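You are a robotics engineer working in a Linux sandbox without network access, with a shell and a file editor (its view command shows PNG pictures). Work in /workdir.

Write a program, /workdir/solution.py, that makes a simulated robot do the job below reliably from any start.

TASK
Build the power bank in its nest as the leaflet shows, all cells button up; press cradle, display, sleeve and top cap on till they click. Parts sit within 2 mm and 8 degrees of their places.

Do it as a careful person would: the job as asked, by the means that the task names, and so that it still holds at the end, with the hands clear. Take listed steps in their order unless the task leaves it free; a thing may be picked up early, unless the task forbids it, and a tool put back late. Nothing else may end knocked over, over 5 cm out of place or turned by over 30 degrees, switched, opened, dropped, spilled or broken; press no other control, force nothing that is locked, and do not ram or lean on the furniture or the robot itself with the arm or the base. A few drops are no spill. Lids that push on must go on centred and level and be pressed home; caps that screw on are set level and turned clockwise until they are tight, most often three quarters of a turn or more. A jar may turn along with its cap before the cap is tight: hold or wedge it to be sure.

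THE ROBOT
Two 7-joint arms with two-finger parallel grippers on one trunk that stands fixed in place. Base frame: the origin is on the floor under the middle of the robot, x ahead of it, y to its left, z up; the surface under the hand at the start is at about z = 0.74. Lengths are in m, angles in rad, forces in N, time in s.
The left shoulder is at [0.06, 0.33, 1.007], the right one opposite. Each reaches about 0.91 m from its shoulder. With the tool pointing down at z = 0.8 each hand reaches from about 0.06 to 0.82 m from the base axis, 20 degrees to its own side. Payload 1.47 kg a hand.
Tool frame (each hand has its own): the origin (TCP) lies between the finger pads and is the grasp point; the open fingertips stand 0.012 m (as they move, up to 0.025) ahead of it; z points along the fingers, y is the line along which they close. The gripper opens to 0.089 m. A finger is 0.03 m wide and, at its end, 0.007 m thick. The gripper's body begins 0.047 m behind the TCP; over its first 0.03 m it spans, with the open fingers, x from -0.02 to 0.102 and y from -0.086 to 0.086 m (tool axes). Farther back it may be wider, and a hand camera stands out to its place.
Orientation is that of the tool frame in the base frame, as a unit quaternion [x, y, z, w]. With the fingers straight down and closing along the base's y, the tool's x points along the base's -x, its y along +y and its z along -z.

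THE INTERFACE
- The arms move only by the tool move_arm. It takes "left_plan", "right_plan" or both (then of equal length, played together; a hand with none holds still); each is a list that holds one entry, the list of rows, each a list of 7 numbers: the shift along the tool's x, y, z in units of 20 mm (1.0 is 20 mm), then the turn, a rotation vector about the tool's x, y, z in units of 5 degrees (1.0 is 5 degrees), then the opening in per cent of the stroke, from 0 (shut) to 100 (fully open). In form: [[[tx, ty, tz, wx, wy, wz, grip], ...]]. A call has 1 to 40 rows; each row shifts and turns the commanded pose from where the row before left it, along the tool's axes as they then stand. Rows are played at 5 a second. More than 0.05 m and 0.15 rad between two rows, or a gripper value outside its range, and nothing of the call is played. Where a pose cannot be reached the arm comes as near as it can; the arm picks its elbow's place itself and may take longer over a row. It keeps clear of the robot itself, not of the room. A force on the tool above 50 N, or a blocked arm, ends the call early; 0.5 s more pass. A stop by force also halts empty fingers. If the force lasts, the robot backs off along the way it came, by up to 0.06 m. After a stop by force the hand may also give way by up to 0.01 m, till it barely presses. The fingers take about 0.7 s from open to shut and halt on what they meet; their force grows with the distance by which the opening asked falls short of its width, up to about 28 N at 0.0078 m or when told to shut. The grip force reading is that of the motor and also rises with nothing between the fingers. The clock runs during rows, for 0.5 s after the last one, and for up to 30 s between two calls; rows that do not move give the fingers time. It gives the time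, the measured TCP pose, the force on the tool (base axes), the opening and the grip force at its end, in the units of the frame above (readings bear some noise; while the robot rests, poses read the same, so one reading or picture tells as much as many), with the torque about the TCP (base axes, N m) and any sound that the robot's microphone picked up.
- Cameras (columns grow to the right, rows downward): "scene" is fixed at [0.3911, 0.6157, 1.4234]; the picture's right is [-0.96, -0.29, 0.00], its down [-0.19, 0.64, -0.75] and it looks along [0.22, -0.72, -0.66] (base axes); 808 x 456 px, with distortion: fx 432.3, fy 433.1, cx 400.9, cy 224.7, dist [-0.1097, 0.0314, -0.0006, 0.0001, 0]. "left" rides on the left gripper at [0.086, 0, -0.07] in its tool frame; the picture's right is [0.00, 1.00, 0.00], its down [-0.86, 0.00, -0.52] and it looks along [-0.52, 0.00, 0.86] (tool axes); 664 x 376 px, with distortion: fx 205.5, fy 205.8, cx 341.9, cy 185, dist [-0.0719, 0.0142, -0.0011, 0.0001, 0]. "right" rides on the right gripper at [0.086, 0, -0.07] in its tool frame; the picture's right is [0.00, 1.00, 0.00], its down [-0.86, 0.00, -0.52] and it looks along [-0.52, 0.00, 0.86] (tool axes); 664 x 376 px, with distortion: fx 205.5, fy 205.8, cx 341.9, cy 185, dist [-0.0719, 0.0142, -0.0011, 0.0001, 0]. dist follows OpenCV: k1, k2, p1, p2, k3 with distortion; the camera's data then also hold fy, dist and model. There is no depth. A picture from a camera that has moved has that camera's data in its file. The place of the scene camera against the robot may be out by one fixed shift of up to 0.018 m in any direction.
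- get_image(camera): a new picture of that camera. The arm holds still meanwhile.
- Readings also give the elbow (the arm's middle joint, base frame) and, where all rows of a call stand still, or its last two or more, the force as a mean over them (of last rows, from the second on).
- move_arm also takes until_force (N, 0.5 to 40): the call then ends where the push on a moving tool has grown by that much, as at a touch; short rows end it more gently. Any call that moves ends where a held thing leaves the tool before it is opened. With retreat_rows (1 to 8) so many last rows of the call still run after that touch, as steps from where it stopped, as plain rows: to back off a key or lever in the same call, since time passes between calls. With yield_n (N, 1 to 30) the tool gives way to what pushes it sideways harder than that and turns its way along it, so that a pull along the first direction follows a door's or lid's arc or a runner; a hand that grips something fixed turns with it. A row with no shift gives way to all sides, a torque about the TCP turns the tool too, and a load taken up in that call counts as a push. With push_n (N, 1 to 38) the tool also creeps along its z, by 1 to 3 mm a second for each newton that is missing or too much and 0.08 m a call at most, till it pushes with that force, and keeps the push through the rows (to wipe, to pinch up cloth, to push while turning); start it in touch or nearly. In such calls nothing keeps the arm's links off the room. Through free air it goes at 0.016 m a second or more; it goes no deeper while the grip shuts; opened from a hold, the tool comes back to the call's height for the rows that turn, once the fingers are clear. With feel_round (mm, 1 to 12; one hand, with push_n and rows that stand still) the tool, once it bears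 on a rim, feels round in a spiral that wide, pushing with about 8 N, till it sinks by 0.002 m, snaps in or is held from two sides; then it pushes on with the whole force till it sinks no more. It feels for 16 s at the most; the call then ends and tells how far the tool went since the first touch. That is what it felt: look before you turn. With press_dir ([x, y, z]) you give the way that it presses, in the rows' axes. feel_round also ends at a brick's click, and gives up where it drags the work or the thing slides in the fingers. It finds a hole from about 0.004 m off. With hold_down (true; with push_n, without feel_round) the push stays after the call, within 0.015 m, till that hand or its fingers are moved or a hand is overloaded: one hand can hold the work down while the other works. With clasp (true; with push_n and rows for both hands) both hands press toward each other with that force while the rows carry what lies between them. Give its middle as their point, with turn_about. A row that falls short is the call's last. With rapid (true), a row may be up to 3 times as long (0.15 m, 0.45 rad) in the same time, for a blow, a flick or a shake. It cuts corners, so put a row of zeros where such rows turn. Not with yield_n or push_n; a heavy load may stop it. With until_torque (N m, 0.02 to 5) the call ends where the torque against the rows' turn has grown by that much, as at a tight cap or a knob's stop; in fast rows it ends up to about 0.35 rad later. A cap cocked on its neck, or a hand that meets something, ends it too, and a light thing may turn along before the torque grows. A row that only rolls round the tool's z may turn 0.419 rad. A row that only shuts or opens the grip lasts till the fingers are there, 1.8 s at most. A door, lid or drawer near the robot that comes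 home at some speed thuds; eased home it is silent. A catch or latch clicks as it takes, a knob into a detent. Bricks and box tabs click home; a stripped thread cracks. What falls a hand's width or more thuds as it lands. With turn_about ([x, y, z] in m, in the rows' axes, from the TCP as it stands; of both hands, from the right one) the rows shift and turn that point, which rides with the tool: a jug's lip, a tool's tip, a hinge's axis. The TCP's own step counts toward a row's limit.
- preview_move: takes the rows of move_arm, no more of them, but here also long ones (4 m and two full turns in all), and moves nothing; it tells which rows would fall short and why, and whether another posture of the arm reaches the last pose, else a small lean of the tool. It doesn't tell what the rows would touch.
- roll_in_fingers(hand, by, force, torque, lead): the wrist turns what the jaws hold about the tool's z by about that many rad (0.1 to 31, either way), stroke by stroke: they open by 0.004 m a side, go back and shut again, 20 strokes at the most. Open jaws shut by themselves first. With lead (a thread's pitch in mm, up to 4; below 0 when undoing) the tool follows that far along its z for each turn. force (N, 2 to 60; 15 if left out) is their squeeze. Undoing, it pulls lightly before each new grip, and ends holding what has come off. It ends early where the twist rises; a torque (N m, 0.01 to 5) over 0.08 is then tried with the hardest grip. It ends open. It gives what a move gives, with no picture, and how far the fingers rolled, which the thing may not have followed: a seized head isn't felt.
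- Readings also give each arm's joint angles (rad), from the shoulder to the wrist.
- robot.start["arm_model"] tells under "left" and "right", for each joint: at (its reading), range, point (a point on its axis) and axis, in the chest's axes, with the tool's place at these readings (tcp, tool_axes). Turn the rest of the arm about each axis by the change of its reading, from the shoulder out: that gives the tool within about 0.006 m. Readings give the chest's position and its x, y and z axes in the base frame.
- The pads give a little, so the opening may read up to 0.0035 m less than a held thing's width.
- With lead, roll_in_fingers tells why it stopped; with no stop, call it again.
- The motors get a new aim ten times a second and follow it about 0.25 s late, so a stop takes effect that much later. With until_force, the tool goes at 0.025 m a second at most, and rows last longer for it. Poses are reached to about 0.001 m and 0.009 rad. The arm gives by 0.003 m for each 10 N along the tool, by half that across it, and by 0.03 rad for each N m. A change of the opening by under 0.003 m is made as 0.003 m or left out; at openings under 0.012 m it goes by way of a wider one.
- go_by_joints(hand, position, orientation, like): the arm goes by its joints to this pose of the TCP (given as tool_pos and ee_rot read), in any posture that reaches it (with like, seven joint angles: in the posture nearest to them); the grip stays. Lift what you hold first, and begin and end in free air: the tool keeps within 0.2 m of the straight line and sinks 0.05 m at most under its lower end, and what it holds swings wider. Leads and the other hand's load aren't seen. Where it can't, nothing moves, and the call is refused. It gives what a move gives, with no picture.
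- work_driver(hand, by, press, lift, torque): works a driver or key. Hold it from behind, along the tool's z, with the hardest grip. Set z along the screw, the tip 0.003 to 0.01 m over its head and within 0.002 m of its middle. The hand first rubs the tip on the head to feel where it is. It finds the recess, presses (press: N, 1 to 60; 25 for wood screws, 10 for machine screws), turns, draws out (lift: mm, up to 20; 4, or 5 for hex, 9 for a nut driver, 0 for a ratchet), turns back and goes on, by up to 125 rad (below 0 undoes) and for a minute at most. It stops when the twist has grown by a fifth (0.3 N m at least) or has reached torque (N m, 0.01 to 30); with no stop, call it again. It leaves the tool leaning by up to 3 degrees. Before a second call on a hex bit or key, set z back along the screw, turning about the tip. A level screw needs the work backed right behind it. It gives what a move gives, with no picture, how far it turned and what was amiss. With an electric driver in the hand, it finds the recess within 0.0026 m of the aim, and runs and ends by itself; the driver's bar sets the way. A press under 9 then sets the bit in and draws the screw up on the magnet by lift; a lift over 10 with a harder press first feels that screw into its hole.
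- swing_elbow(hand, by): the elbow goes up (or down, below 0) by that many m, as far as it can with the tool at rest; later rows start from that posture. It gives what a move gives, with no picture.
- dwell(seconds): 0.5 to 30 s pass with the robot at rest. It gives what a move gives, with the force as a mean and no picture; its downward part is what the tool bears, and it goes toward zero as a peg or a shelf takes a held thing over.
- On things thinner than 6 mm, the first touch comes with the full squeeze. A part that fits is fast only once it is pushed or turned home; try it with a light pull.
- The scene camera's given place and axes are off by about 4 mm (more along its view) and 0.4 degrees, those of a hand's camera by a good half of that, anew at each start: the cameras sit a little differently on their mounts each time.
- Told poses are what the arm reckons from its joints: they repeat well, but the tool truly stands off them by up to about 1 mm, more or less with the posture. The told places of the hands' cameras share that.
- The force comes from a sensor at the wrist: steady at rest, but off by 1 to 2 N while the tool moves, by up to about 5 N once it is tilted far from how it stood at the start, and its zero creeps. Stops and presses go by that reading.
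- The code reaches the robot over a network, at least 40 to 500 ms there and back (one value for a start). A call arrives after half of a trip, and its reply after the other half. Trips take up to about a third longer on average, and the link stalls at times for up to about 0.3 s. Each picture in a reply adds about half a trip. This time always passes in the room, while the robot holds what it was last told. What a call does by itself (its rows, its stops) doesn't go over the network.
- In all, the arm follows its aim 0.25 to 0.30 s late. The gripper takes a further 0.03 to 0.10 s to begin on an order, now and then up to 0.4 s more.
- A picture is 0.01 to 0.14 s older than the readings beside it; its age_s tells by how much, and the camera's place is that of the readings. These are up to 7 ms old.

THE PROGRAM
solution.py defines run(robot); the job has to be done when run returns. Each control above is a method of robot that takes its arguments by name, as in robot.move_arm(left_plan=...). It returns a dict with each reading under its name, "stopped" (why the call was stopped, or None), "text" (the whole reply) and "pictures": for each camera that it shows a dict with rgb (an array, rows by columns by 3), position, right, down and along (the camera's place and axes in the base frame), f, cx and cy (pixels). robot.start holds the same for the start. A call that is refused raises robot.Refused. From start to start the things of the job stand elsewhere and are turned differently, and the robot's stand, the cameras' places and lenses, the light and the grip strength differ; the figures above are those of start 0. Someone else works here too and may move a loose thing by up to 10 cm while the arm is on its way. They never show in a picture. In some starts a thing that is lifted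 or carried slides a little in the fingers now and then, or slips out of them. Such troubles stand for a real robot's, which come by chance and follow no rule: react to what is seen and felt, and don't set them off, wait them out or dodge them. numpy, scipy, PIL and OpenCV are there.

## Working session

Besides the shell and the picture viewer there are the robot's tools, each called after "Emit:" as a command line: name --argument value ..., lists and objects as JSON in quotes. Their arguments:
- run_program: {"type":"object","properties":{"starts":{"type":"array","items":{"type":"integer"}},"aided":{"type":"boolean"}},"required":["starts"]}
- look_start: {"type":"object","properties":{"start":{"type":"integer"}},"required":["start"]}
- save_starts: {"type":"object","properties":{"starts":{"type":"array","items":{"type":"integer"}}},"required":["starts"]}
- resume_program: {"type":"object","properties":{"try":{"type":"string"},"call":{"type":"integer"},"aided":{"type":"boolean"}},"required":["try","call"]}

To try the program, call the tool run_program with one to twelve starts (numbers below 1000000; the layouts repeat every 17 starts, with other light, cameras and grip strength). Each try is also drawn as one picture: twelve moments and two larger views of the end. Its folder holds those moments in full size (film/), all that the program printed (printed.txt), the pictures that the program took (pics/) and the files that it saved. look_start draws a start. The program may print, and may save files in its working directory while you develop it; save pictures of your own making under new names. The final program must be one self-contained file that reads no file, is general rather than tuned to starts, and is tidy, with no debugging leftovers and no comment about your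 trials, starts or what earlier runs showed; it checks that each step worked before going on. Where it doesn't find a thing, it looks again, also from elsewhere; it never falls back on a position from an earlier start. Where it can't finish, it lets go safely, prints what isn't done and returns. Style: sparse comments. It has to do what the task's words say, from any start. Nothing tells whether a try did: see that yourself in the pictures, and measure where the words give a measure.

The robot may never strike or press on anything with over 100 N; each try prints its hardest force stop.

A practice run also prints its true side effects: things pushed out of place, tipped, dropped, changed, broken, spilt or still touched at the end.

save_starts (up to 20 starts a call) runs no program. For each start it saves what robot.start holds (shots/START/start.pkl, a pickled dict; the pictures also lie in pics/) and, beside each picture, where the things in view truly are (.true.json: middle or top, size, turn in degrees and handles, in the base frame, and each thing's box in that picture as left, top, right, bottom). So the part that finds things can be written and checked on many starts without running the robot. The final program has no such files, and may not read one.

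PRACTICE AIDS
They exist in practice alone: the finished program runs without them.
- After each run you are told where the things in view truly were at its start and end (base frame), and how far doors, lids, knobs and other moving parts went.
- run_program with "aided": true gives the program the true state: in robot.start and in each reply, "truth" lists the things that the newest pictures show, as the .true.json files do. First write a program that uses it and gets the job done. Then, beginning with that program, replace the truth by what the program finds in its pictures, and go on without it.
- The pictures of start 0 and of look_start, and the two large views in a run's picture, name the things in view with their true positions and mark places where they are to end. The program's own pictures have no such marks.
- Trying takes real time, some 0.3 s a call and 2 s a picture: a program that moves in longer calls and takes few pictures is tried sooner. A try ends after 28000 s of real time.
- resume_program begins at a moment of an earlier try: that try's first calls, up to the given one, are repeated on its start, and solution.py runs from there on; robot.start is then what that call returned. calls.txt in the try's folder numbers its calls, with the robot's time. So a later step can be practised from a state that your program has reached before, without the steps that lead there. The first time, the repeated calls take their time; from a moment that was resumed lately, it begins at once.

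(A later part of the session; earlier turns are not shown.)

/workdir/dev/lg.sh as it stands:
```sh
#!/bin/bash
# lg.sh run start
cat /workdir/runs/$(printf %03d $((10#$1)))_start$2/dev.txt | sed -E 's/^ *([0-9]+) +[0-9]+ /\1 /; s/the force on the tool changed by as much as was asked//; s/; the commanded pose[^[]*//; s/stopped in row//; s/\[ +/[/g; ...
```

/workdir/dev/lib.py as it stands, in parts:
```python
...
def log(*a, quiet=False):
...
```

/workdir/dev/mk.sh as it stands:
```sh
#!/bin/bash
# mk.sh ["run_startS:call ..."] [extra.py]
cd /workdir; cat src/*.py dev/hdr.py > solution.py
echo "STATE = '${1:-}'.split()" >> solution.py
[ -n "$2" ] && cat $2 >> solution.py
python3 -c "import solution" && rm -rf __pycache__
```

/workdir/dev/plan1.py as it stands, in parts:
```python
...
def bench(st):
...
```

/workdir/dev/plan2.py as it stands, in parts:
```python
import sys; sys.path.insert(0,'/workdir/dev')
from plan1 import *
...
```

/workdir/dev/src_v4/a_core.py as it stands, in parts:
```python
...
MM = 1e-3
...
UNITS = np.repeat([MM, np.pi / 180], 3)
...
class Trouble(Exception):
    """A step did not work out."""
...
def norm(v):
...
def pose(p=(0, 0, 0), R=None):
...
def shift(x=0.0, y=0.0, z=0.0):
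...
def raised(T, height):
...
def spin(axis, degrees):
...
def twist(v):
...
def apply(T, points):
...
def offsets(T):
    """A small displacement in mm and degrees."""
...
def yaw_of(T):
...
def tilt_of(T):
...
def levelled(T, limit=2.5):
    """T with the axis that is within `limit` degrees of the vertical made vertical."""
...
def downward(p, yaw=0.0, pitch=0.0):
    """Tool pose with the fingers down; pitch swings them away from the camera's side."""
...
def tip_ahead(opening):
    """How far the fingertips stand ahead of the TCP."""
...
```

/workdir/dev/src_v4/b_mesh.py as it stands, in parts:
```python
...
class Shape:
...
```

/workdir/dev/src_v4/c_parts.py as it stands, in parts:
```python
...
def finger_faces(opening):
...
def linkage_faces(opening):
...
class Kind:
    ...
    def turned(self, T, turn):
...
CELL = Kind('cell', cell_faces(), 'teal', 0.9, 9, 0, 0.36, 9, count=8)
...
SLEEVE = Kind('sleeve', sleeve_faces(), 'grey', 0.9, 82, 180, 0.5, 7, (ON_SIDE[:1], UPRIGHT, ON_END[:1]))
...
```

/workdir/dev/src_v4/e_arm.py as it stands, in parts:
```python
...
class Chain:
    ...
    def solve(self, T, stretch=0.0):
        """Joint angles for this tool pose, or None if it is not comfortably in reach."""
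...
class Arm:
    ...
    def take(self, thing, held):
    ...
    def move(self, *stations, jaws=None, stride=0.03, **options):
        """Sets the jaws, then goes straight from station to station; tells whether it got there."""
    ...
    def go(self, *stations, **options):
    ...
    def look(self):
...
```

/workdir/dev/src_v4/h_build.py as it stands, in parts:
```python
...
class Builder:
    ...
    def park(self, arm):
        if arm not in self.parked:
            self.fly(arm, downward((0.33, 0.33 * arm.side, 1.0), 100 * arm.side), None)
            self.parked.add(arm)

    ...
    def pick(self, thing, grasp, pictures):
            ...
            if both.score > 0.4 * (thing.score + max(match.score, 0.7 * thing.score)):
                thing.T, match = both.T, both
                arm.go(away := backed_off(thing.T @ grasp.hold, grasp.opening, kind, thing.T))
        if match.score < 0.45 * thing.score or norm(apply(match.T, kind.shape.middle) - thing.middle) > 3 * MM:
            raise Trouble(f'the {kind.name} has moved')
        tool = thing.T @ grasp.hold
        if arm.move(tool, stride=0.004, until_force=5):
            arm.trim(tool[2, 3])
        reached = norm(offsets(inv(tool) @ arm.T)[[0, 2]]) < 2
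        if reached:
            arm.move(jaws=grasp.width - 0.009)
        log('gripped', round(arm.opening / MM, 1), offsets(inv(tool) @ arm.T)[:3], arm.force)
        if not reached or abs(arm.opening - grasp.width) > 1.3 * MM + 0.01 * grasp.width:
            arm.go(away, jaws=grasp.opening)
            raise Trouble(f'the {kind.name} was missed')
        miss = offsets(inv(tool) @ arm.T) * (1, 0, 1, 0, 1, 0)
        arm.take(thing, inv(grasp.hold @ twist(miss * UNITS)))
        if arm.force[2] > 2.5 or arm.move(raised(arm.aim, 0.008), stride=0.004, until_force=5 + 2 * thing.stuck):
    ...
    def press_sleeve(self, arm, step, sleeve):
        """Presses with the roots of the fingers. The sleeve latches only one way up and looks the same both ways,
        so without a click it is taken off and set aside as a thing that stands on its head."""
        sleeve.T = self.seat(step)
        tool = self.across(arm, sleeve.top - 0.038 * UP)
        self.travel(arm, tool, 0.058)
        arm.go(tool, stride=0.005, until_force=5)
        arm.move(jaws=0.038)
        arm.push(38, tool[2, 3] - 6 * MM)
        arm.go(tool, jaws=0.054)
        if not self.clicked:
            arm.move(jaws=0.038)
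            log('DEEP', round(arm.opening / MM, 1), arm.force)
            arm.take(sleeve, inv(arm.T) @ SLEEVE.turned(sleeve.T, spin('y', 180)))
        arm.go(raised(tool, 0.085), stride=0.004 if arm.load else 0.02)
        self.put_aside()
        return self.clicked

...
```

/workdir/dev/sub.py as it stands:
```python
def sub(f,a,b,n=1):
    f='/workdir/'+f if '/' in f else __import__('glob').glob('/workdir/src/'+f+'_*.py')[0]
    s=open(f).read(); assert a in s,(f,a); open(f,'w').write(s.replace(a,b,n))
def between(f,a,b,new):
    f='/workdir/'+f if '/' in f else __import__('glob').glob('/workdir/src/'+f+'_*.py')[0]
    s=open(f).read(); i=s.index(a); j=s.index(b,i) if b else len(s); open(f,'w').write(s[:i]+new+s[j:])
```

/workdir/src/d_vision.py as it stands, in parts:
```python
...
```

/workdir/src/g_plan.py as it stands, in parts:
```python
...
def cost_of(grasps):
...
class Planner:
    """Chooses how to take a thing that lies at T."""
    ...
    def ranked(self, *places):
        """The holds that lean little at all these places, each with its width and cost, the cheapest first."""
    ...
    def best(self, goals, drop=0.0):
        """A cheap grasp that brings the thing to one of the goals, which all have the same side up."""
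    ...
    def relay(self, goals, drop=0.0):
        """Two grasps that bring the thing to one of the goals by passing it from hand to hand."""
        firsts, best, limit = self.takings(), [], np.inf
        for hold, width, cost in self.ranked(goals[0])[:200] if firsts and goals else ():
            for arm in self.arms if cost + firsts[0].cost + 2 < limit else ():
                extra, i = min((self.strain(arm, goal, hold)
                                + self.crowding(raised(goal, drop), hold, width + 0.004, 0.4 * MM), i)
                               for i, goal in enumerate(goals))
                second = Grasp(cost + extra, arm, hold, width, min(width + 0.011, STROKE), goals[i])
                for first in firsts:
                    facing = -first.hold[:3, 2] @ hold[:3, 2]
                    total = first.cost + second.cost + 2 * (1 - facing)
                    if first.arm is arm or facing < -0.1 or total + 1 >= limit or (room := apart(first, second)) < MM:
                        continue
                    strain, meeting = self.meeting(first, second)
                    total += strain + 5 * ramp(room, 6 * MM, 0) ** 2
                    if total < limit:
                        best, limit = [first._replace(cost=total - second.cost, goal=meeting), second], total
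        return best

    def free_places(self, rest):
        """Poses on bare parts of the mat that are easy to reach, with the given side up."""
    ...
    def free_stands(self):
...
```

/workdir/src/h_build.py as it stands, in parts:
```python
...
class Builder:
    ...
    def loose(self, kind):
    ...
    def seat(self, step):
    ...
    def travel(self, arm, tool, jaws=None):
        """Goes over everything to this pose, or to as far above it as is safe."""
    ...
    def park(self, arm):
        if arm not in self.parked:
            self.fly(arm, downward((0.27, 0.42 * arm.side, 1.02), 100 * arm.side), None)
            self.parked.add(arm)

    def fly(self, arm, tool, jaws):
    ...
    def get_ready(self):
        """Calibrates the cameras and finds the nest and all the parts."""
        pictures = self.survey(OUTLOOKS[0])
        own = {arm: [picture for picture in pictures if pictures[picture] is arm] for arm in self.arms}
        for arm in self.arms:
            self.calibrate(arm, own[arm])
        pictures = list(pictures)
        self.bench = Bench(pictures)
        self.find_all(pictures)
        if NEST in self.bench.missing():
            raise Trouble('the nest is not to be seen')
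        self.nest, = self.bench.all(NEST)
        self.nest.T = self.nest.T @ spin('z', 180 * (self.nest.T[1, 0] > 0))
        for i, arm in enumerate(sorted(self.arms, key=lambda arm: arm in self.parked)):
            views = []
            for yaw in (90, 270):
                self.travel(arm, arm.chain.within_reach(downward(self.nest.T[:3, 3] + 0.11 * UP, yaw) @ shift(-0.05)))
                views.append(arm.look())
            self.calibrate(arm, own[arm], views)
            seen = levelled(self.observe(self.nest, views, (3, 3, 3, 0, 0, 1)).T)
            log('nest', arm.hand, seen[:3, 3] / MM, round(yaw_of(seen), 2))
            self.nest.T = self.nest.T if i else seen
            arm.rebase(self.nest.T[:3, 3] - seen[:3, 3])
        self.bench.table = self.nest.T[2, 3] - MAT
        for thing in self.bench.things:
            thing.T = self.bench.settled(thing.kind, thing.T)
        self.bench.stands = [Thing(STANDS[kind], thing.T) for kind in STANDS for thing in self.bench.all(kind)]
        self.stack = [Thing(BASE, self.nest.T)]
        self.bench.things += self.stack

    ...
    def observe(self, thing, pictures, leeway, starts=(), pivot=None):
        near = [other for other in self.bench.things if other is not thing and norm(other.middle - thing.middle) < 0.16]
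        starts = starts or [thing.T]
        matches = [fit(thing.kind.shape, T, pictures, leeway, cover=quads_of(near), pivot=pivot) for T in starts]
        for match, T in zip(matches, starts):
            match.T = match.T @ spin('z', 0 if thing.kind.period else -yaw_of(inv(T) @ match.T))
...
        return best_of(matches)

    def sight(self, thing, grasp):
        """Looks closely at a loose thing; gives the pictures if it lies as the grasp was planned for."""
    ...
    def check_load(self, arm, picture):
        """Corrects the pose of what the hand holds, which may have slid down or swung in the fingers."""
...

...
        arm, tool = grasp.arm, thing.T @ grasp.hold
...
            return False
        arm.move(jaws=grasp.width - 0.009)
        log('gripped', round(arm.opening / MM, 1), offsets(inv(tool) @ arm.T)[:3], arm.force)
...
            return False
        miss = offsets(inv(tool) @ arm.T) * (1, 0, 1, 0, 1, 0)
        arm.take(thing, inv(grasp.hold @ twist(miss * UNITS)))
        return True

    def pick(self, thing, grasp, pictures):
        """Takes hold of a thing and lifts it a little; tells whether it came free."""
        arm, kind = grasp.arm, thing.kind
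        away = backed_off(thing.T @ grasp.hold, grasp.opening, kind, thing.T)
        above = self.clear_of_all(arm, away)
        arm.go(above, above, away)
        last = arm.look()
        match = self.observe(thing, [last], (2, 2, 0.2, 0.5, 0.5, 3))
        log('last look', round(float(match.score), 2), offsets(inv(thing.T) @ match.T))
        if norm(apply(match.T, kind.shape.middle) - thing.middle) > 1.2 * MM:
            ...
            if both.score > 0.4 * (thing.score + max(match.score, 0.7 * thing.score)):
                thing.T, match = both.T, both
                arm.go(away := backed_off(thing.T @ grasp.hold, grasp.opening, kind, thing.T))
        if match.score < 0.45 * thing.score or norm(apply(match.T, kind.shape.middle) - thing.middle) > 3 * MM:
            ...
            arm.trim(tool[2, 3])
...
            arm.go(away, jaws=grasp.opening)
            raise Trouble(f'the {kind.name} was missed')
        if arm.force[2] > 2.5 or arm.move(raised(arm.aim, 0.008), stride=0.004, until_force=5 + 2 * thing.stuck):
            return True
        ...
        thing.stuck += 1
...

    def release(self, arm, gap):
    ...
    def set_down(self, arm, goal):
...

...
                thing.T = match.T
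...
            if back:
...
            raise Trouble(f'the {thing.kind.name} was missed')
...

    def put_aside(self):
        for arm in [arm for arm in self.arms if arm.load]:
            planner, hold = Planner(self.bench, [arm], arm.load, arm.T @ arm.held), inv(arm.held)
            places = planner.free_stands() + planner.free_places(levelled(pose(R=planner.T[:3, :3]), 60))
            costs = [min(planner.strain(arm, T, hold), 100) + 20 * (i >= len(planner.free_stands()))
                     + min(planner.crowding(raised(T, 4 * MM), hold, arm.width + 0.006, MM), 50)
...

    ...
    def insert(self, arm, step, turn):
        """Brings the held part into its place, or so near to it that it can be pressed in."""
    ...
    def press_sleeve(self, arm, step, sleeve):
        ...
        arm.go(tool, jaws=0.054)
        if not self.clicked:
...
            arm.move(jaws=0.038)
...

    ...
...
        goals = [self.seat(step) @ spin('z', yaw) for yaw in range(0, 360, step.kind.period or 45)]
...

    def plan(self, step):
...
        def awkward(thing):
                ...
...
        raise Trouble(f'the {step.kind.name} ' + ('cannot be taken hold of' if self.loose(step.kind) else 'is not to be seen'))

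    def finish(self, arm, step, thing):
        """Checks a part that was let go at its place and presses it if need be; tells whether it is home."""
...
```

```bash
cd /workdir && cat > /tmp/e.py <<'EOF'
import sys; sys.path.insert(0,'/workdir/dev')
from sub import *
sub('h',"downward((0.33, 0.33 * arm.side, 1.0), 100 * arm.side)","downward((0.27, 0.42 * arm.side, 1.02), 100 * arm.side)")
sub('h','''        for match, T in zip(matches, starts):
            match.T = match.T @ spin('z', 0 if thing.kind.period else -yaw_of(inv(T) @ match.T))
            match.score -= 0.02 * (T is not starts[0])
''','''        for match, T in zip(matches, starts):
            match.T = match.T @ spin('z', 0 if thing.kind.period else -yaw_of(inv(T) @ match.T))
            match.score -= 0.02 * (T is not starts[0]) + 0.1 * any(2 * match.contrast < m.contrast for m in matches)
''')
sub('h','''    def put_aside(self):
''','''    def hand_over(self, first, second):
        """Passes a thing from one hand to the other."""
        giver, taker, thing = first.arm, second.arm, first.arm.load
        self.check_load(giver, giver.look())
        self.travel(giver, first.goal @ inv(giver.held))
        self.check_load(giver, giver.look())
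        self.parked.discard(taker)
        self.fly(taker, thing.T @ second.hold @ STANDOFF, second.opening)
        pictures, pads = [], giver.T @ shift(z=tip_ahead(giver.opening) - 4 * MM)
        for back in (0.05, 0):
            pictures.append(taker.look())
            pictures[-1].hand = np.concatenate([pictures[-1].hand, hand_quads(giver.T, giver.opening)])
            match = self.observe(thing, pictures, (2, 1.5, 2, 1.5, 4, 1.5), pivot=pads)
            log('offered', round(float(match.score), 2), offsets(inv(thing.T @ second.hold) @ match.T @ second.hold), taker.force)
            if match.score > 0.5 * thing.kind.good:
                thing.T = match.T
            tool = thing.T @ second.hold
            if back:
                taker.go(tool @ shift(z=-back))
        taken = taker.move(tool, stride=0.004, until_force=5) and self.grip(thing, second)
        log('taken', taken, taker.stopped, taker.force)
        empty = giver if taken else taker
        empty.load = None
        empty.go(empty.aim @ shift(z=-0.09), jaws=(first if taken else second).opening, stride=0.015)
        if not taken:
            raise Trouble(f'the {thing.kind.name} was missed')
        match = self.observe(thing, [taker.look()], (0.7, 0.25, 0.7, 1, 2, 0.5), [taker.T @ taker.held], taker.T)
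        log('received', round(float(match.score), 2), offsets(inv(taker.T) @ match.T @ inv(taker.held)))
        taker.take(thing, inv(taker.T) @ match.T)

    def put_aside(self):
''')
between('h','''        reached = norm(offsets(inv(tool) @ arm.T)[[0, 2]]) < 2
''','''        if arm.force[2] > 2.5 or''','''        if not self.grip(thing, grasp):
            self.bench.failed.append(tool)
            arm.go(away, jaws=grasp.opening)
            raise Trouble(f'the {kind.name} was missed')
''')
sub('h','''    def pick(self, thing, grasp, pictures):
''','''    def grip(self, thing, grasp):
        """Shuts the jaws if they have got round the thing; tells whether they hold it."""
        arm, tool = grasp.arm, thing.T @ grasp.hold
        if norm(offsets(inv(tool) @ arm.T)[[0, 2]]) > 2:
            log('NOT REACHED', offsets(inv(tool) @ arm.T)[:3], arm.force)
            return False
        arm.move(jaws=grasp.width - 0.009)
        log('gripped', round(arm.opening / MM, 1), offsets(inv(tool) @ arm.T)[:3], arm.force)
        if abs(arm.opening - grasp.width) > 1.3 * MM + 0.01 * grasp.width:
            return False
        miss = offsets(inv(tool) @ arm.T) * (1, 0, 1, 0, 1, 0)
        arm.take(thing, inv(grasp.hold @ twist(miss * UNITS)))
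        return True

    def pick(self, thing, grasp, pictures):
''')
between('h','''        if not self.clicked:
            arm.move(jaws=0.038)
            log('DEEP\'''','''    # ---- the steps''','''        if not self.clicked:
            arm.go(raised(tool, 0.041), stride=0.012)
            arm.move(jaws=0.038)
            log('REGRIP', round(arm.opening / MM, 1), arm.force)
            arm.take(sleeve, inv(arm.T) @ raised(SLEEVE.turned(sleeve.T, spin('y', 180)), 0 * MM))
        arm.go(raised(tool, 0.126), stride=0.004 if arm.load else 0.02)
        return self.clicked

''')
between('h','''    def plan(self, step):''','''    def finish(self''','''    def route(self, step, thing):
        """The grasps that bring a part to its place or else to a better place, and whether it is the former."""
        goals = [self.seat(step) @ spin('z', yaw) for yaw in range(0, 360, step.kind.period or 45)]
        planner, drop = Planner(self.bench, self.arms, thing), step.drop * MM
        if any(arm.load for arm in self.arms):
            return planner.relay(goals, drop), True
        direct = planner.best(goals, drop) if tilt_of(thing.T) < 50 else []
        if cost_of(direct) < 10:
            return direct, True
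        places = planner.free_stands() or planner.free_places(np.eye(4))
        detour = planner.best(places)
        then = detour and Planner(self.bench, self.arms, thing, detour[0].goal).best(goals, drop)
        if direct and cost_of(direct) < cost_of(then) + 6:
            return direct, True
        if then and (direct or cost_of(detour) < 22):
            return detour, False
        long = step.kind in (CELL, SLEEVE)
        relay = planner.relay(goals, drop) if long else planner.relay(places[:24:2] if places[4:] else places)
        return (relay, long) if cost_of(relay) < cost_of(detour) + cost_of(then) else (detour, False)

    def plan(self, step):
        """The handiest part for this step, with its route."""
        def awkward(thing):
            distance = norm((thing.middle - self.nest.middle)[:2])
            return thing.stuck, distance < 0.04 and tilt_of(thing.T) < 5, tilt_of(thing.T) > 20 and distance > 0.07, distance

        for thing in sorted(self.loose(step.kind), key=awkward):
            grasps, direct = self.route(step, thing)
            if grasps:
                return thing, grasps, direct
        raise Trouble(f'the {step.kind.name} ' + ('cannot be taken hold of' if self.loose(step.kind) else 'is not to be seen'))

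''')
between('h','''        thing, grasp, direct = self.plan(step)
''','''        self.release(arm, 0.004)''','''        thing, grasps, direct = self.plan(step)
        first, arm, goal = grasps[0], grasps[-1].arm, grasps[-1].goal
        turn = inv(self.seat(step)) @ goal
        for grasp, T in zip(grasps, (thing.T, goal)): log('grasp', grasp.arm.hand, 'direct' if direct else 'STAGE', round(grasp.cost, 1), grasp.hold[:3, 3] / MM, round(180 - tilt_of(T @ grasp.hold)), round(grasp.width / MM))
        if not first.arm.load:
            pictures = self.sight(thing, first)
            if not pictures or not self.pick(thing, first, pictures):
                return False
        if len(grasps) > 1:
            self.hand_over(*grasps)
        if not direct:
            self.set_down(arm, goal)
            return False
        self.insert(arm, step, turn)
''')
sub('d','''        self.hand = apply(tool, Shape(finger_faces(opening) + linkage_faces(opening)).quads)
''','''        self.hand = hand_quads(tool, opening)
''')
sub('d','''class Picture:
''','''def hand_quads(tool, opening):
    return apply(tool, Shape(finger_faces(opening) + linkage_faces(opening)).quads)


class Picture:
''')
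sub('g','''                for grasp, back in itertools.product((first, second), (0, 0.09)):
                    joints = grasp.arm.chain.solve(T @ grasp.hold @ shift(z=-back)) if cost < np.inf else None
''','''                for grasp, back in itertools.product((first, second), (np.eye(4), STANDOFF)):
                    joints = grasp.arm.chain.solve(T @ grasp.hold @ back) if cost < np.inf else None
''')
sub('g','''SIDES, ENDS, ALL_ROUND =''','''STANDOFF = shift(-0.04, 0, -0.09)
SIDES, ENDS, ALL_ROUND =''')
EOF
python3 /tmp/e.py && dev/mk.sh && head -c 1500 dev/slips.py; head -20 dev/lib.py; (time python3 -m cProfile -s cumtime dev/plan2.py 1) 2>&1 | head -40
```

```text
import sys; sys.path.insert(0,'/workdir/dev')
from lib import *
KN={k.name:k for k in (*KINDS,BASE)}
NM={'contact plate':PLATE,'lithium cell':CELL,'cell spacer':SPACER,'contact bar':BAR,'charging board':BOARD,'power button cap':BUTTON,'cell cradle':CRADLE,'charge display':DISPLAY,'metal sleeve':SLEEVE,'top cap':CAP}
def rawobs(d):
    out=[]
    if not os.path.exists(d+'/obs.pkl'): return out
    with open(d+'/obs.pkl','rb') as f:
        while True:
            try: out.append(pickle.load(f))
            except EOFError: return out
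def toolof(r,h): return pose(r[h+'_tool_pos'],Rotation.from_quat(r[h+'_ee_rot']).as_matrix())
def held_cases(n,s):
    d=rundir(n,s); L={c:(nm,kw,r) for c,nm,kw,r in read(d)}; last=None; seen=set(); held=None; grip=-1
    for o in rawobs(d):
        if o['who']!='check_load' or o['call'] in seen: continue
        c=o['call']; seen.add(c); h=L[c][1]['camera']; k=KN[o['kind']]
        j=max(i for i in L if i<c and h+'_tool_pos' in L[i][2]); tool=toolof(L[j][2],h)
        tool=pose(tool[:3,3],told(L[c][2]['pictures'][h])[:3,:3]@CAMERA[:3,:3].T)
        g=max([i for i in L if i<c and L[i][0]=='move_arm' and h+'_plan' in L[i][1] and L[i][1][h+'_plan'][0][-1][6]>0],default=0)
        first=g!=grip
        if first: grip=g; held=inv(tool)@o['T0']
        touched=any('until_force' in L[i][1] for i in range(g+2,c) if i in L)
        T0=tool@held; mid=apply(T0,k.shape.middle)
        t=[t for t in L[c][2].get('truth',[]) if NM.get(t['name']) is k and norm(timport glob, json, sys, time, pickle, os
os.environ.setdefault('OPENBLAS_NUM_THREADS', '1')
for _f in sorted(glob.glob('/workdir/src/*.py')): exec(compile(open(_f).read(), _f, 'exec'))
def log(*a, quiet=False):
    if not quiet or os.environ.get('V'): print(*a)
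np.set_printoptions(precision=3, suppress=True, linewidth=220)
cv2.setNumThreads(1)
from rec import read
def told(p):
    U, _, Vt = np.linalg.svd(np.array([p['right'], p['down'], p['along']]).T)
    return pose(p['position'], U @ Vt)
def rundir(n, s=None): return glob.glob('/workdir/runs/%03d_%s' % (n, '*' if s is None else 'start%d' % s))[0]
def shots(n, s=None):
    """[(call, hand, data, tool pose, reply)] of a logged run"""
    d = rundir(n, s); L = read(d); fs = [f for f in sorted(glob.glob(d + '/pics/*.png'), key=lambda f: int(os.path.basename(f).split('_')[0]))]
    k = sum(1 for x in L if x[1] == 'get_image'); fs = fs[len(fs) - k:]
    out = []; last = L[0][3]
    for c, name, kw, r in L:
        if 'left_tool_pos' in r: last = r
        if name == 'get_image':
1 r 9.0/1/w82 [-16.  23.  41.] > 3.3/0/w46 [20.  0. 85.] face 0.0 room 4.0 z0.90 (17s)
1 r 10.2/1/w82 [-16.  23.  41.] > 3.3/0/w46 [20.  0. 85.] face 0.0 room 4.0 z0.89 (17s)
         12344171 function calls (12300850 primitive calls) in 34.727 seconds

   Ordered by: cumulative time

   ncalls  tottime  percall  cumtime  percall filename:lineno(function)
    522/1    0.005    0.000   34.742   34.742 {built-in method builtins.exec}
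        1    0.001    0.001   34.742   34.742 plan2.py:1(<module>)
        2    0.473    0.236   33.903   16.951 g_plan.py:200(relay)
51082/25380    0.038    0.000   25.467    0.001 {built-in method builtins.min}
     4752    1.377    0.000   18.030    0.004 g_plan.py:110(crowding)
     2400    0.018    0.000   13.955    0.006 g_plan.py:205(<genexpr>)
    13284    6.929    0.001   12.942    0.001 g_plan.py:65(clearance)
        2    0.033    0.017   12.696    6.348 g_plan.py:168(takings)
     3730    0.776    0.000    8.430    0.002 e_arm.py:29(solve)
    10752    0.177    0.000    7.391    0.001 g_plan.py:124(strain)
   311975    6.776    0.000    6.776    0.000 {method 'reduce' of 'numpy.ufunc' objects}
     9000    0.008    0.000    5.924    0.001 g_plan.py:175(<genexpr>)
     1576    0.006    0.000    5.564    0.004 g_plan.py:146(squeeze)
     4728    0.010    0.000    5.552    0.001 g_plan.py:149(<genexpr>)
    16693    0.673    0.000    5.336    0.000 g_plan.py:73(apart)
    91516    0.055    0.000    3.996    0.000 {method 'max' of 'numpy.ndarray' objects}
    91516    0.031    0.000    3.940    0.000 _methods.py:41(_amax)
    23778    1.799    0.000    2.625    0.000 e_arm.py:20(forward)
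    20185    0.658    0.000    2.566    0.000 a_core.py:64(rotvec)
    53654    0.025    0.000    2.189    0.000 _methods.py:66(_all)
    13284    0.015    0.000    2.129    0.000 {method 'all' of 'numpy.ndarray' objects}
    33374    0.660    0.000    1.946    0.000 numeric.py:1556(cross)
   102128    1.790    0.000    1.819    0.000 a_core.py:60(apply)
    50079    0.248    0.000    1.689    0.000 g_plan.py:78(<genexpr>)
       71    0.004    0.000    1.683    0.024 __init__.py:1(<module>)
      191    0.016    0.000    1.427    0.007 g_plan.py:182(meeting)
    13284    0.013    0.000    1.354    0.000 einsumfunc.py:1057(einsum)
    13284    1.341    0.000    1.341    0.000 {built-in method numpy._core._multiarray_umath.c_einsum}
    81028    0.808    0.000    1.335    0.000 g_plan.py:61(gripper_corners)
   100154    0.316    0.000    1.154    0.000 numeric.py:1482(moveaxis)
        4    0.007    0.002    1.110    0.277 g_plan.py:137(ranked)
        1    0.398    0.398    1.102    1.102 g_plan.py:25(holds)
    70493    0.771    0.000    1.064    0.000 _index_tricks_impl.py:344(__getitem__)
```

```bash
cd /workdir && cat > /tmp/e.py <<'EOF'
import sys; sys.path.insert(0,'/workdir/dev')
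from sub import *
sub('h',"raised(SLEEVE.turned(sleeve.T, spin('y', 180)), 0 * MM))","SLEEVE.turned(sleeve.T, spin('y', 180)))")
sub('h','''        self.check_load(giver, giver.look())
        self.travel(giver, first''','''        self.travel(giver, first''')
sub('h','''            places = planner.free_stands() + planner.free_places(levelled(pose(R=planner.T[:3, :3]), 60))
''','''            hanging = (arm.T if tilt_of(arm.T) > 125 else spin('y', 180)) @ arm.held
            places = planner.free_stands() + planner.free_places(levelled(pose(R=hanging[:3, :3]), 60))
''')
sub('g','''        for hold, width, cost in self.ranked(goals[0])[:200] if firsts and goals else ():
''','''        for hold, width, cost in self.ranked(goals[0])[:200] if firsts and goals else ():
            cost += 2 * min(cost, 3)
''')
EOF
python3 /tmp/e.py && python3 dev/plan2.py 1 4 11; W=140 dev/lg.sh 25 18 | grep -n -A45 'STEP 16' | head -70
```

```text
1 r 12.6/1/w82 [-28.  23.  41.] > 1.9/0/w46 [ 8.  0. 85.] face 0.0 room 4.0 z0.90 (13s)
1 r 13.8/1/w82 [-28.  23.  41.] > 1.9/0/w46 [ 8.  0. 85.] face 0.0 room 4.0 z0.89 (13s)
4 r 13.1/0/w82 [-28.  23.  41.] > 2.8/9/w46 [ 9.  0. 85.] face 0.0 room 3.8 z0.89 (13s)
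4 r 13.3/0/w82 [28. 23. 41.] > 3.7/9/w46 [-9.  0. 85.] face 0.0 room 3.8 z0.89 (14s)
11 r 11.6/0/w82 [24. 23. 41.] > 3.8/0/w46 [-12.   0.  85.] face 0.0 room 4.0 z0.89 (13s)
11 l 11.8/0/w82 [-24.  23.  41.] > 3.6/0/w46 [12.  0. 85.] face 0.0 room 4.0 z0.89 (13s)
200:406 == STEP 16 sleeve cpu 80
201-406 grasp right STAGE 4.3 [0. 22.86 41.] 0 82
202-411 sight sleeve 0.57 [0.16 -0.45 0.17 0. -0.06 -0.] [505.32 -217.59 768.82] 90.0 1
203-413 last look 0.71 [-0.56 -0.01 -0.01 0.08 0.14 -0.6]
204-415 gripped 81.6 [-0.06 -0.11 -0.37] [-0.6 -0.3 1.]
205-420 in hand sleeve [0.55 0.53 0.53 0.5] [-0.84 0.25 0.21 0.34 0.94 -0.05]
206-422 set down [0.04 -0.3 -0.71] [-0.3 -0.2 1.]
207:423 == STEP 16 sleeve cpu 84
208-423 grasp right STAGE 43.4 [42.9 8.34 95.99] 45 2
209-429 sight sleeve 0.59 [-0.59 -0.06 0.57 0. -0.56 0.] [577.88 -256.55 769.21] 90.0 2
210-431 last look 0.61 [-0.12 0.02 0.1 0.14 -0.03 0.65]
211-436 gripped 1.6 [0.53 -0.48 -0.31] [0.3 -1.1 0.2]
212-441 in hand sleeve [0.55 0.52 0.52 0.5] [0.77 -0.04 -0.02 -0.43 -1.29 -0.26]
213-443 set down [-0.12 -0.28 -0.04] [0.2 0.3 1.1]
214:444 == STEP 16 sleeve cpu 86
215-444 grasp right direct 1.0 [-0. 0. 85.05] 0 47
216-447 sight sleeve 0.49 [-0.24 0.6 -0.09 0. 0. -0.3] [497.03 -227.33 786.98] 0.0 1
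217-449 last look 0.62 [-0.72 0.19 -0.25 0.02 0.17 0.26]
218-451 gripped 46.8 [-0.27 0.27 -0.38] [-0.1 -0.5 1.1]
219-456 in hand sleeve [0.53 0.52 0.51 0.49] [0.03 0.05 0.19 0.28 0.17 -0.23]
220-456 track spacer 0.49 [-0.33 0.13 0. 0.36] [-0.04 1.08 0.94]
221-458 in hand sleeve [0.6 0.58 0.58 0.55] [0. -0.03 0. -0.15 0.12 -0.01]
222-459 lower [0.43 -0.24 78.31] [0. -0.1 0.1]
223-460 FEEL [-1.47 0.06 28.21] [-0.1 -0.7 1.3] ): it sank and bears again, or is held fro
224-461 lower [0.2 0.3 28.21] [0.2 -0.2 0.8]
225-462 FEEL [0.4 -0.4 -0.09] [0.5 -0.6 0.8] ): it sank and bears again, or is held fro
226-463 push [570. 14.8 2.81] 0.3 [-0.4 -0.1 5.5] 0 
227-464 push [570.1 14.9 2.81] 0.2 [-2. -1.1 11.] 0 
228-465 push [570. 14.9 2.71] 0.5 [0. -0.1 15.3] 0 
229-466 push [570. 14.8 2.71] 0.6 [0.6 -0.3 18.] 0 
230-467 push [569.9 14.8 2.51] 0.7 [0.8 -0.7 22.8] 0 
231-473 push [570.7 15.4 5.93] 0.1 [-1.5 -0.6 6.9] 0 
232-474 push [570.7 15.5 5.93] 0.0 [-2.5 -1.4 12.1] 0 
233-475 push [570.6 15.4 5.93] 0.1 [-1. -0.4 16.3] 0 
234-476 push [570.6 15.5 5.83] 0.2 [-1.6 -1.8 21.5] 0 
235-477 push [570.6 15.5 5.63] 0.3 [-3.1 -2.1 26.7] 0 
236-478 push [570.8 15.5 3.23] 0.3 [-1.4 -0.7 28.] 0 
237-479 push [570.7 15.5 3.23] 0.4 [-1. -1. 32.] 0 
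238-480 push [570.7 15.5 3.13] 0.4 [-1.2 0.1 36.8] 0 
239-481 push [570.7 15.6 3.13] 0.4 [-1.7 -1.1 42.1] 0 
240-484 DEEP 46.8 [-1.1 -0.1 0.9]
241-489 in hand sleeve [0.63 0.61 0.61 0.58] [-0.79 -0.23 0.2 -0.04 0.54 0.11]
242-491 set down [0.37 -0.28 -0.11] [0. 0.1 0.8]
243:492 == STEP 16 sleeve cpu 91
244-492 grasp right STAGE 12.8 [-6.3 0. -2.21] 45 47
245-497 sight sleeve 0.71 [0.97 -0.4 0.5 0. 0. 0.05] [548.07 -266.47 786.57] 180.0 2
246-499 last look 0.65 [-0.76 -0.31 0.8 -0.25 -0.03 0.02]
247-504 gripped 46.8 [-0.63 -0.18 -0.11] [-0.4 0.2 1.1]
248-506 TROUBLE the sleeve slipped out of the fingers
249-532 found sleeve hard 0.9 0.22 [547.45 -268.29 913.65] 179
250-532 found sleeve hard 0.38 0.14 [807.8 195.59 763.27] 90
251-532 found sleeve hard 0.32 0.13 [488.45 -369.18 763.27] 90
252-532 found sleeve hard 0.32 0.09 [679.41 -362.6 772.78] 90
253-532 found sleeve hard 0.3 0.44 [819.33 -133.28 763.27] 90
254-532 found sleeve hard 0.3 0.33 [807.87 -36.25 763.27] 90
255-532 found sleeve hard 0.38 0.14 [462.31 -98.68 777.34] 7
256-532 found sleeve hard 0.34 0.17 [778.15 -193.56 779.32] 5
257-532 found sleeve hard 0.34 0.18 [500.11 -341.67 778.56] 5
258-532 found sleeve hard 0.33 0.05 [762.54 285.98 777.9] 6
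259-532 found sleeve hard 0.32 0.1 [762.96 -256.38 773.24] 4
260-532 found sleeve hard 0.41 0.17 [461.67 -92.36 781.16] 85
261-532 found sleeve hard 0.37 0.19 [766.03 -195.61 783.72] 90
262-532 found sleeve hard 0.35 0.06 [779.32 271.75 779.59] 87
263-532 found sleeve hard 0.34 0.13 [763.8 -246.47 783.72] 90
264-532 found sleeve hard 0.33 0.08 [761.39 237.87 784.88] 93
265:532 == STEP 16 sleeve cpu 134
266-532 TROUBLE the sleeve cannot be taken hold of
267-558 found sleeve hard 0.9 0.49 [819.18 -133.81 763.27] 90
268:558 == STEP 16 sleeve cpu 148
269-558 TROUBLE the sleeve cannot be taken hold of
```

```bash
cd /workdir && dev/mk.sh "025_start18:406"
```

```text
(no output)
```

Emit:
resume_program --try "025_start18" --call 406 --aided true

```text
start 18: the program ran to its end; ended at 1355 s after 350 calls; force stops 0; side effects: none; picture: runs/027_start18/film.png
truly, at the start (base frame, m): contact plate middle [0.495, 0.145, 0.755], turned -90.0 degrees; lithium cell middle [0.621, -0.125, 0.778], turned 166.0 degrees; lithium cell middle [0.732, 0.035, 0.778], turned -178.0 degrees; lithium cell middle [0.568, -0.186, 0.778], turned -28.0 degrees; lithium cell middle [0.73, -0.246, 0.778], turned 179.0 degrees; lithium cell middle [0.729, -0.12, 0.778], turned 6.0 degrees; lithium cell middle [0.621, -0.05, 0.778], turned 30.0 degrees; lithium cell middle [0.61, -0.183, 0.778], turned 136.0 degrees; lithium cell middle [0.685, -0.253, 0.778], turned 19.0 degrees; cell spacer middle [0.671, 0.054, 0.756], turned -61.0 degrees; contact bar middle [0.485, 0.27, 0.758], turned -90.0 degrees; contact bar middle [0.53, 0.27, 0.758], turned -90.0 degrees; charging board middle [0.6, 0.27, 0.76], turned -90.0 degrees; power button cap middle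 [0.733, 0.192, 0.751], turned 35.0 degrees; cell cradle middle [0.65, 0.159, 0.76], turned 111.0 degrees; charge display middle [0.652, 0.362, 0.749], turned -114.0 degrees
truly, at the end (base frame, m): lithium cell middle [0.581, 0.045, 0.791], turned 159.0 degrees; lithium cell middle [0.561, 0.024, 0.791], turned -135.0 degrees; lithium cell middle [0.581, 0.024, 0.791], turned -22.0 degrees; lithium cell middle [0.56, -0.016, 0.791], turned -90.0 degrees; lithium cell middle [0.581, -0.017, 0.791], turned 135.0 degrees; lithium cell middle [0.56, 0.045, 0.791], turned 29.0 degrees; lithium cell middle [0.56, 0.004, 0.791], turned -135.0 degrees; lithium cell middle [0.581, 0.004, 0.791], turned 68.0 degrees; cell spacer middle [0.607, 0.173, 0.756], turned -31.0 degrees; contact bar middle [0.61, 0.185, 0.749], turned -27.0 degrees; contact bar middle [0.6, 0.162, 0.749], turned -29.0 degrees; charging board middle [0.516, 0.04, 0.755], turned 108.0 degrees; cell cradle middle [0.571, 0.014, 0.771], turned 90.0 degrees; charge display middle [0.515, 0.046, 0.755], turned -72.0 degrees; metal sleeve middle [0.568, 0.135, 0.799], turned 59.0 degrees; top cap middle [0.452, -0.1, 0.752], turned -135.0 degrees
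the sleeve was missed; looking again
the sleeve was missed; looking again
the sleeve is not to be seen; looking again
the sleeve cannot be taken hold of; looking again
the sleeve cannot be taken hold of; looking again
the sleeve cannot be taken hold of; looking again
the sleeve cannot be taken hold of; looking again
the sleeve cannot be taken hold of; looking again
not done: sleeve, top cap
```

```bash
cd /workdir; W=160 dev/lg.sh 27 18 | grep -v found | head -70
```

```text
406 == STEP 16 sleeve cpu 1
406 grasp right direct 12.9 [-28. 22.86 41.] 0 82
406 grasp left direct 1.9 [8. 0. 85.05] 0 47
411 sight sleeve 0.58 [-0.17 -0.42 0.23 0. -0.1 -0.] [505.52 -217.91 768.85] 90.0 1
413 last look 0.79 [-0.36 -0.12 -0.04 0.03 0.29 -0.17]
415 gripped 82.0 [0.35 -0.39 0.03] [-0.8 -0.6 2.1]
420 in hand sleeve [0.7 0.67 -0.3 -0.32] [-1.83 0.14 -0.24 -0.24 1.08 -0.17]
423 offered 0.77 [1.41 0.97 0.2 0.2 0.07 -1.04] [0.4 0.2 0.6]
425 offered 0.71 [0.01 0.07 0.19 -0.13 0.06 -0.09] [0.2 -0.4 0.9]
427 gripped 46.8 [0.01 -0.31 0.26] [0. 0.2 0.7]
427 taken True [0. 0.2 0.7]
429 received 0.65 [-0.39 -0.05 0.2 0.04 -0.01 -0.11]
435 in hand sleeve [0.63 0.61 0.61 0.58] [0.1 0.02 -0.21 0.2 -0.24 0.16]
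435 track spacer 0.44 [-0.17 0.11 -0. 0.06] [0.12 1.06 0.63]
437 in hand sleeve [0.66 0.63 0.63 0.61] [0.08 0. -0.09 0.01 0.11 -0.02]
438 lower [0.59 -0.18 68.65] [0.3 0.5 0.5]
439 FEEL [2.59 -0.38 28.75] [0.2 0.1 -0.2] : it sank and bears again, or is held from
440 lower [0. -0.1 28.75] [0.3 0.1 0.2]
441 FEEL [-1.6 -0.3 0.25] [0.2 0.4 0.7] : it sank and bears again, or is held from
442 push [572.14 22.53 3.05] 1.5 [-0.8 1.1 5.1] 0 
443 push [571.84 22.53 2.95] 1.1 [-1.6 0.9 10.2] 0 
444 push [571.24 22.43 2.55] 0.9 [-1.2 1.1 14.] 0 
445 push [570.84 22.43 2.05] 1.1 [-2.2 0.8 19.8] 0 
451 push [570.94 14.93 5.94] 0.3 [-2.8 1.4 6.5] 0 
452 push [570.94 15.03 5.84] 0.3 [-1.6 0. 11.1] 0 
453 push [570.84 15.03 5.84] 0.3 [-2.4 1.1 16.6] 0 
454 push [570.94 15.03 5.84] 0.3 [-2.1 -0.4 20.9] 0 
455 push [570.84 15.03 5.74] 0.2 [-1. 0.8 25.4] 0 
456 push [571.04 15.23 4.04] 0.3 [-1. -0.4 27.5] 0 
457 push [570.94 15.23 4.04] 0.3 [-0.4 -0.4 32.8] 0 
458 push [571.04 15.23 3.74] 0.1 [-2.1 1.2 38.4] 0 
462 REGRIP 46.8 [0.6 0.1 0.]
463 == STEP 16 sleeve cpu 18
468 push [570.34 14.83 7.94] 0.2 [-0.7 0.8 6.] 0 
469 push [570.34 14.83 7.94] 0.1 [-2.2 1.2 11.2] 0 
470 push [570.34 14.93 7.84] 0.4 [-2. 1. 16.] 0 
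471 push [570.24 14.83 7.54] 0.2 [-1.5 1.1 20.1] 0 
472 push [570.34 14.83 5.94] 0.6 [1. 0.2 20.7] 0 
473 push [570.64 14.93 4.04] 0.1 [0.5 0.7 24.6] 0 
474 push [570.64 14.93 3.74] 0.5 [-0.9 1.8 30.] 0 
475 push [570.64 15.03 3.54] 0.6 [0.1 0.6 32.9] 0 
476 push [570.54 14.83 2.94] 0.8 [-2. 1.6 39.2] 0 
477 >>> heard: pop
480 REGRIP 42.4 [0.3 0.5 -0.4]
481 grasp left direct 1.2 [0.24 -0.06 -4.84] 180 42
481 grasp right direct 0.7 [-0. 0. 85.05] 0 47
483 >>> heard: thud
485 in hand sleeve [0.52 0.49 0.51 0.48] [-0.11 -0.03 0.01 -0.05 1.08 -0.08]
489 offered 0.31 [2.66 -0.86 1.1 -1.85 -0.09 -0.3] [-0.7 1.3 1.6]
491 offered 0.33 [2.61 -1.81 2.09 -1.62 -2.58 1.94] [-0.8 1. 1.4]
493 gripped 38.0 [-0.53 0.12 -0.44] [-0.7 1.2 1.6]
493 taken False [-0.7 1.2 1.6]
494 TROUBLE the sleeve was missed
499 >>> heard: thud
501 in hand sleeve [0.37 0.34 -0.63 -0.65] [0.03 -0.04 -0.02 0.03 -0.02 0.18]
503 set down [3.63 -1.99 -25.38] [0.1 0.5 1.8]
530 == STEP 16 sleeve cpu 58
530 grasp left STAGE 12.0 [-7.78 0. 84.12] 45 47
537 sight sleeve 0.59 [-0.01 -0.45 0.73 -0.39 0. -0.] [572.24 107.04 789.73] 90.0 2
539 last look 0.68 [-0.24 2.9 -0.2 2.65 0.37 -0.25]
541 gripped 47.6 [-0.7 -0.24 -0.14] [0.5 0.3 0.3]
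546 in hand sleeve [0.47 0.44 0.47 0.54] SLIDSWUNG [-0.23 -0.12 6.05 -2.56 7.38 -0.41]
548 set down [-15.75 -0.26 -11.87] [0. 0.2 1.8]
549 == STEP 16 sleeve cpu 60
549 grasp left direct 0.9 [-0. 0. 85.05] 0 47
553 sight sleeve 0.4 [-37.61 -6.17 41.04 -5.13 89.89 5.13] [583.56 160.48 787.11] 90.0 1
553 == STEP 16 sleeve cpu 63
553 grasp left direct 4.7 [-1.09 0. -1.77] 30 47
553 grasp right direct 0.7 [-0. 0. 85.05] 0 47
556 sight sleeve 0.46 [0.02 -1.11 -0.82 -0.64 -0. -0.] [583.29 161.49 789.7] 90.0 1
```

View /workdir/runs/027_start18/film.png

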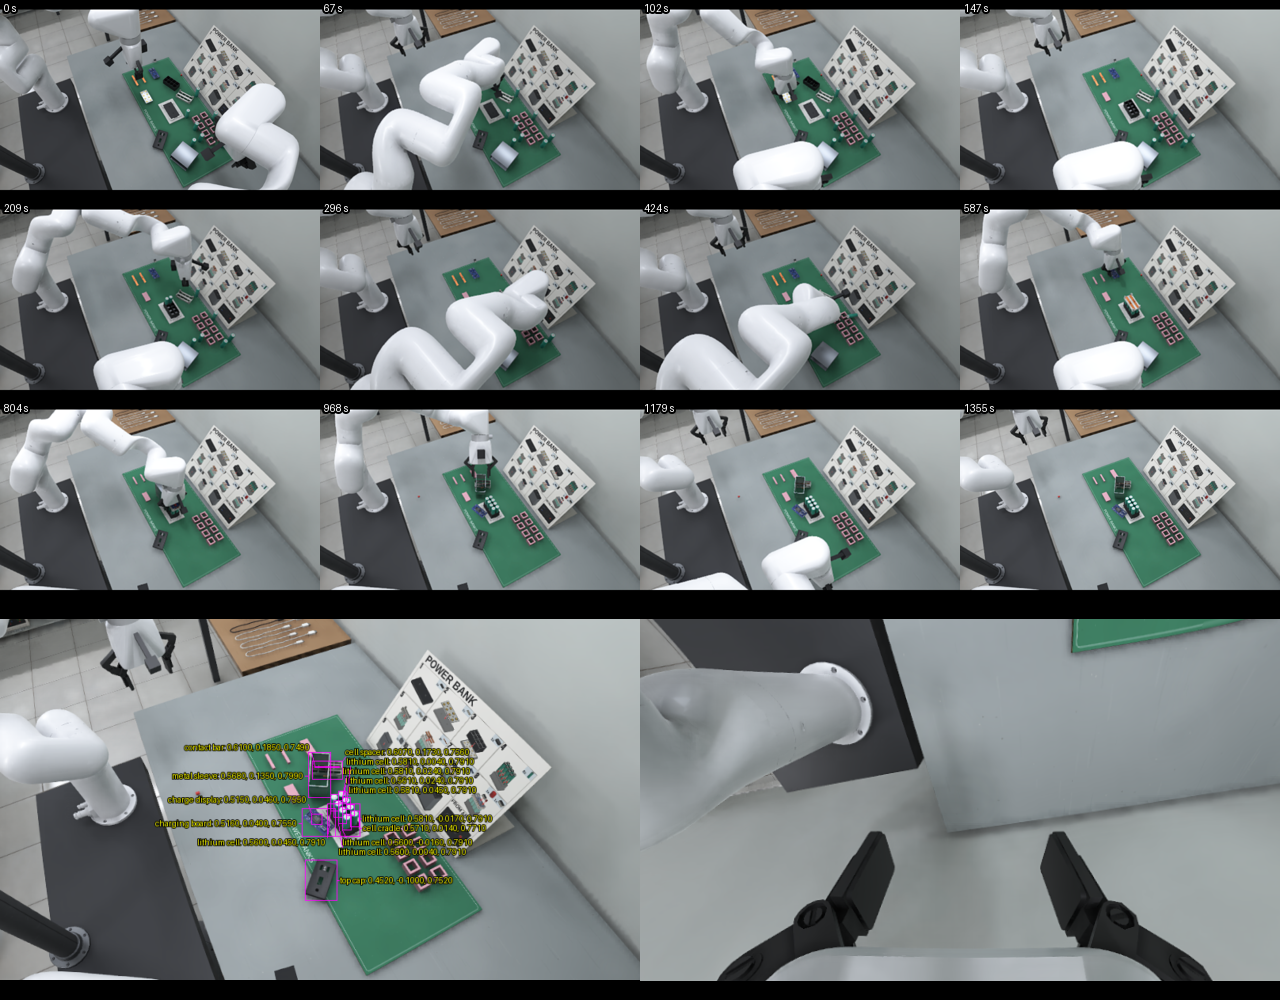

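```bash
cd /workdir && python3 dev/calls.py 027_start18 458 484 | cut -c1-170; cat dev/truth.py | head -20
```

```text
458 769.1 l move 1x [-0.6   0.89  4.03] g38.0  [570.8  15.3 797.5] [-2.1, 1.2, 38.4] w46.8  
459 770.5 l move 3x [  5.84  -9.66 -29.98] g38.0  [570.8  15.3 797.7] [0.0, -0.6, 0.1] w46.8  
460 772.0 l move 3x [ 0.14  0.03 -2.26] g54.0  [570.8  15.6 799.8] [0.1, 0.3, -0.2] w54.0  
461 773.5 l move 4x [  0.   0. -41.] g54.0  [571.2  15.4 840.4] [0.6, 0.1, -0.3] w54.0  
462 774.8 l move 2x [0. 0. 0.] g38.0  [570.7  15.2 840.4] [0.6, 0.1, 0.0] w46.8  
463 779.9 l move 22x [  0.   0. -85.] g38.0  [571.1  15.2 926.2] [0.5, 0.3, -0.7] w46.8  
464 781.4 l move 4x [-51.65   0.   -22.28] g38.0  [570.3  66.  949.3] [0.7, -0.2, -1.0] w46.8  
465 783.5 l move 6x [51.65  0.    0.  ] g58.0  [571.3  14.7 949.1] [1.3, 0.0, 0.1] w58.0  
466 790.2 l move 30x [  0.     0.   148.28] g58.0 {'until_force': 5} [570.5  14.9 801.3] [0.5, 0.3, 0.3] w58.0  
467 792.3 l move 2x [0. 0. 0.] g38.0  [570.1  14.9 801.8] [0.2, 0.2, 0.0] w42.4  
468 793.2 l move 1x [-0.64  1.01  4.  ] g38.0  [570.1  14.9 801.7] [-0.7, 0.8, 6.0] w42.4  
469 794.1 l move 1x [-0.78  1.22  4.01] g38.0  [570.1  14.9 801.7] [-2.2, 1.2, 11.2] w42.4  
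470 795.2 l move 1x [-0.88  1.58  4.01] g38.0  [570.1  15.  801.6] [-2.0, 1.0, 16.0] w42.4  
471 796.1 l move 1x [-0.82  1.52  4.02] g38.0  [570.   14.9 801.3] [-1.5, 1.1, 20.1] w42.4  
472 797.0 l move 1x [-0.84  1.38  4.03] g38.0  [570.1  14.9 799.7] [1.0, 0.2, 20.7] w42.4  
473 798.0 l move 1x [-0.6   0.75  4.02] g38.0  [570.4  15.  797.8] [0.5, 0.7, 24.6] w42.4  
474 798.9 l move 1x [-0.71  0.86  4.03] g38.0  [570.4  15.  797.5] [-0.9, 1.8, 30.0] w42.4  
475 799.8 l move 1x [-0.98  1.19  4.04] g38.0  [570.4  15.1 797.3] [0.1, 0.6, 32.9] w42.4  
476 800.7 l move 1x [-0.67  0.93  4.04] g38.0  [570.3  14.9 796.7] [-2.0, 1.6, 39.2] w42.4  
477 802.0 l move 3x [  7.19  -9.86 -33.19] g38.0  [570.4  15.  798.4] [0.7, 0.0, 0.1] w42.4  heard: pop
478 803.5 l move 3x [-0.22 -0.48 -3.06] g54.0  [570.3  15.2 801.7] [0.4, 0.1, -0.3] w53.6  
479 805.0 l move 4x [  0.   0. -41.] g54.0  [570.7  15.5 842.6] [0.3, 0.2, -0.2] w53.6  
480 806.9 l move 2x [0. 0. 0.] g38.0  [570.7  15.4 842.6] [0.3, 0.5, -0.4] w42.4  
481 812.0 l move 22x [  0.   0. -85.] g38.0  [571.2  15.  928.6] [0.4, 0.1, -1.0] w42.4  
482 813.6 l move 3x [  0.     0.   -63.57] g38.0  [570.6  15.2 991.6] [0.6, 0.3, -0.7] w42.4  
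483 816.7 l go_b   [ 429.6   45.9 1010.7] [0.6, 0.1, 0.4] w42.4  heard: thud
484 817.8 l move 2x [ 19.57 -33.9   -0.05] g38.0  [429.5  45.9 971.5] [1.0, 0.4, 0.5] w42.4  
import sys,glob; sys.path.insert(0,'/workdir/dev')
from rec import read
L=read(glob.glob('/workdir/runs/%03d_start%s'%(int(sys.argv[1]),sys.argv[2]))[0]); last=None
for c,n,kw,r in L:
    if n=='get_image' and int(sys.argv[3])<=c<=int(sys.argv[4]):
        x=[(t['name'].split()[-1],t['centre'],t['yaw'],t['tilt'],t['foot_top_z']) for t in r.get('truth',[]) if any(k in t['name'] for k in sys.argv[5:])]
        if x!=last: print(c,*x)
        last=x
```

```bash
cd /workdir && python3 dev/truth.py 27 18 436 492 sleeve spacer board display cradle | cut -c1-220
```

```text
437 ('spacer', [0.571, 0.014, 0.825], -90.0, 0, [0.815, 0.835]) ('board', [0.571, 0.014, 0.837], -90.0, 0, [0.832, 0.843]) ('cradle', [0.57, 0.015, 0.77], 90.0, 0, [0.756, 0.784]) ('display', [0.571, 0.008, 0.838], 91.0,
485 ('spacer', [0.43, 0.028, 0.971], 0.0, 90, [0.932, 1.01]) ('board', [0.43, 0.041, 0.971], 0.0, 90, [0.935, 1.006]) ('cradle', [0.57, 0.015, 0.771], 90.0, 0, [0.757, 0.785]) ('display', [0.436, 0.041, 0.968], 180.0, 90
489 ('spacer', [0.43, 0.028, 0.971], 0.0, 90, [0.932, 1.01]) ('board', [0.43, 0.041, 0.971], 0.0, 90, [0.935, 1.006]) ('cradle', [0.57, 0.015, 0.771], 90.0, 0, [0.757, 0.785]) ('display', [0.435, 0.041, 0.968], 180.0, 90
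```

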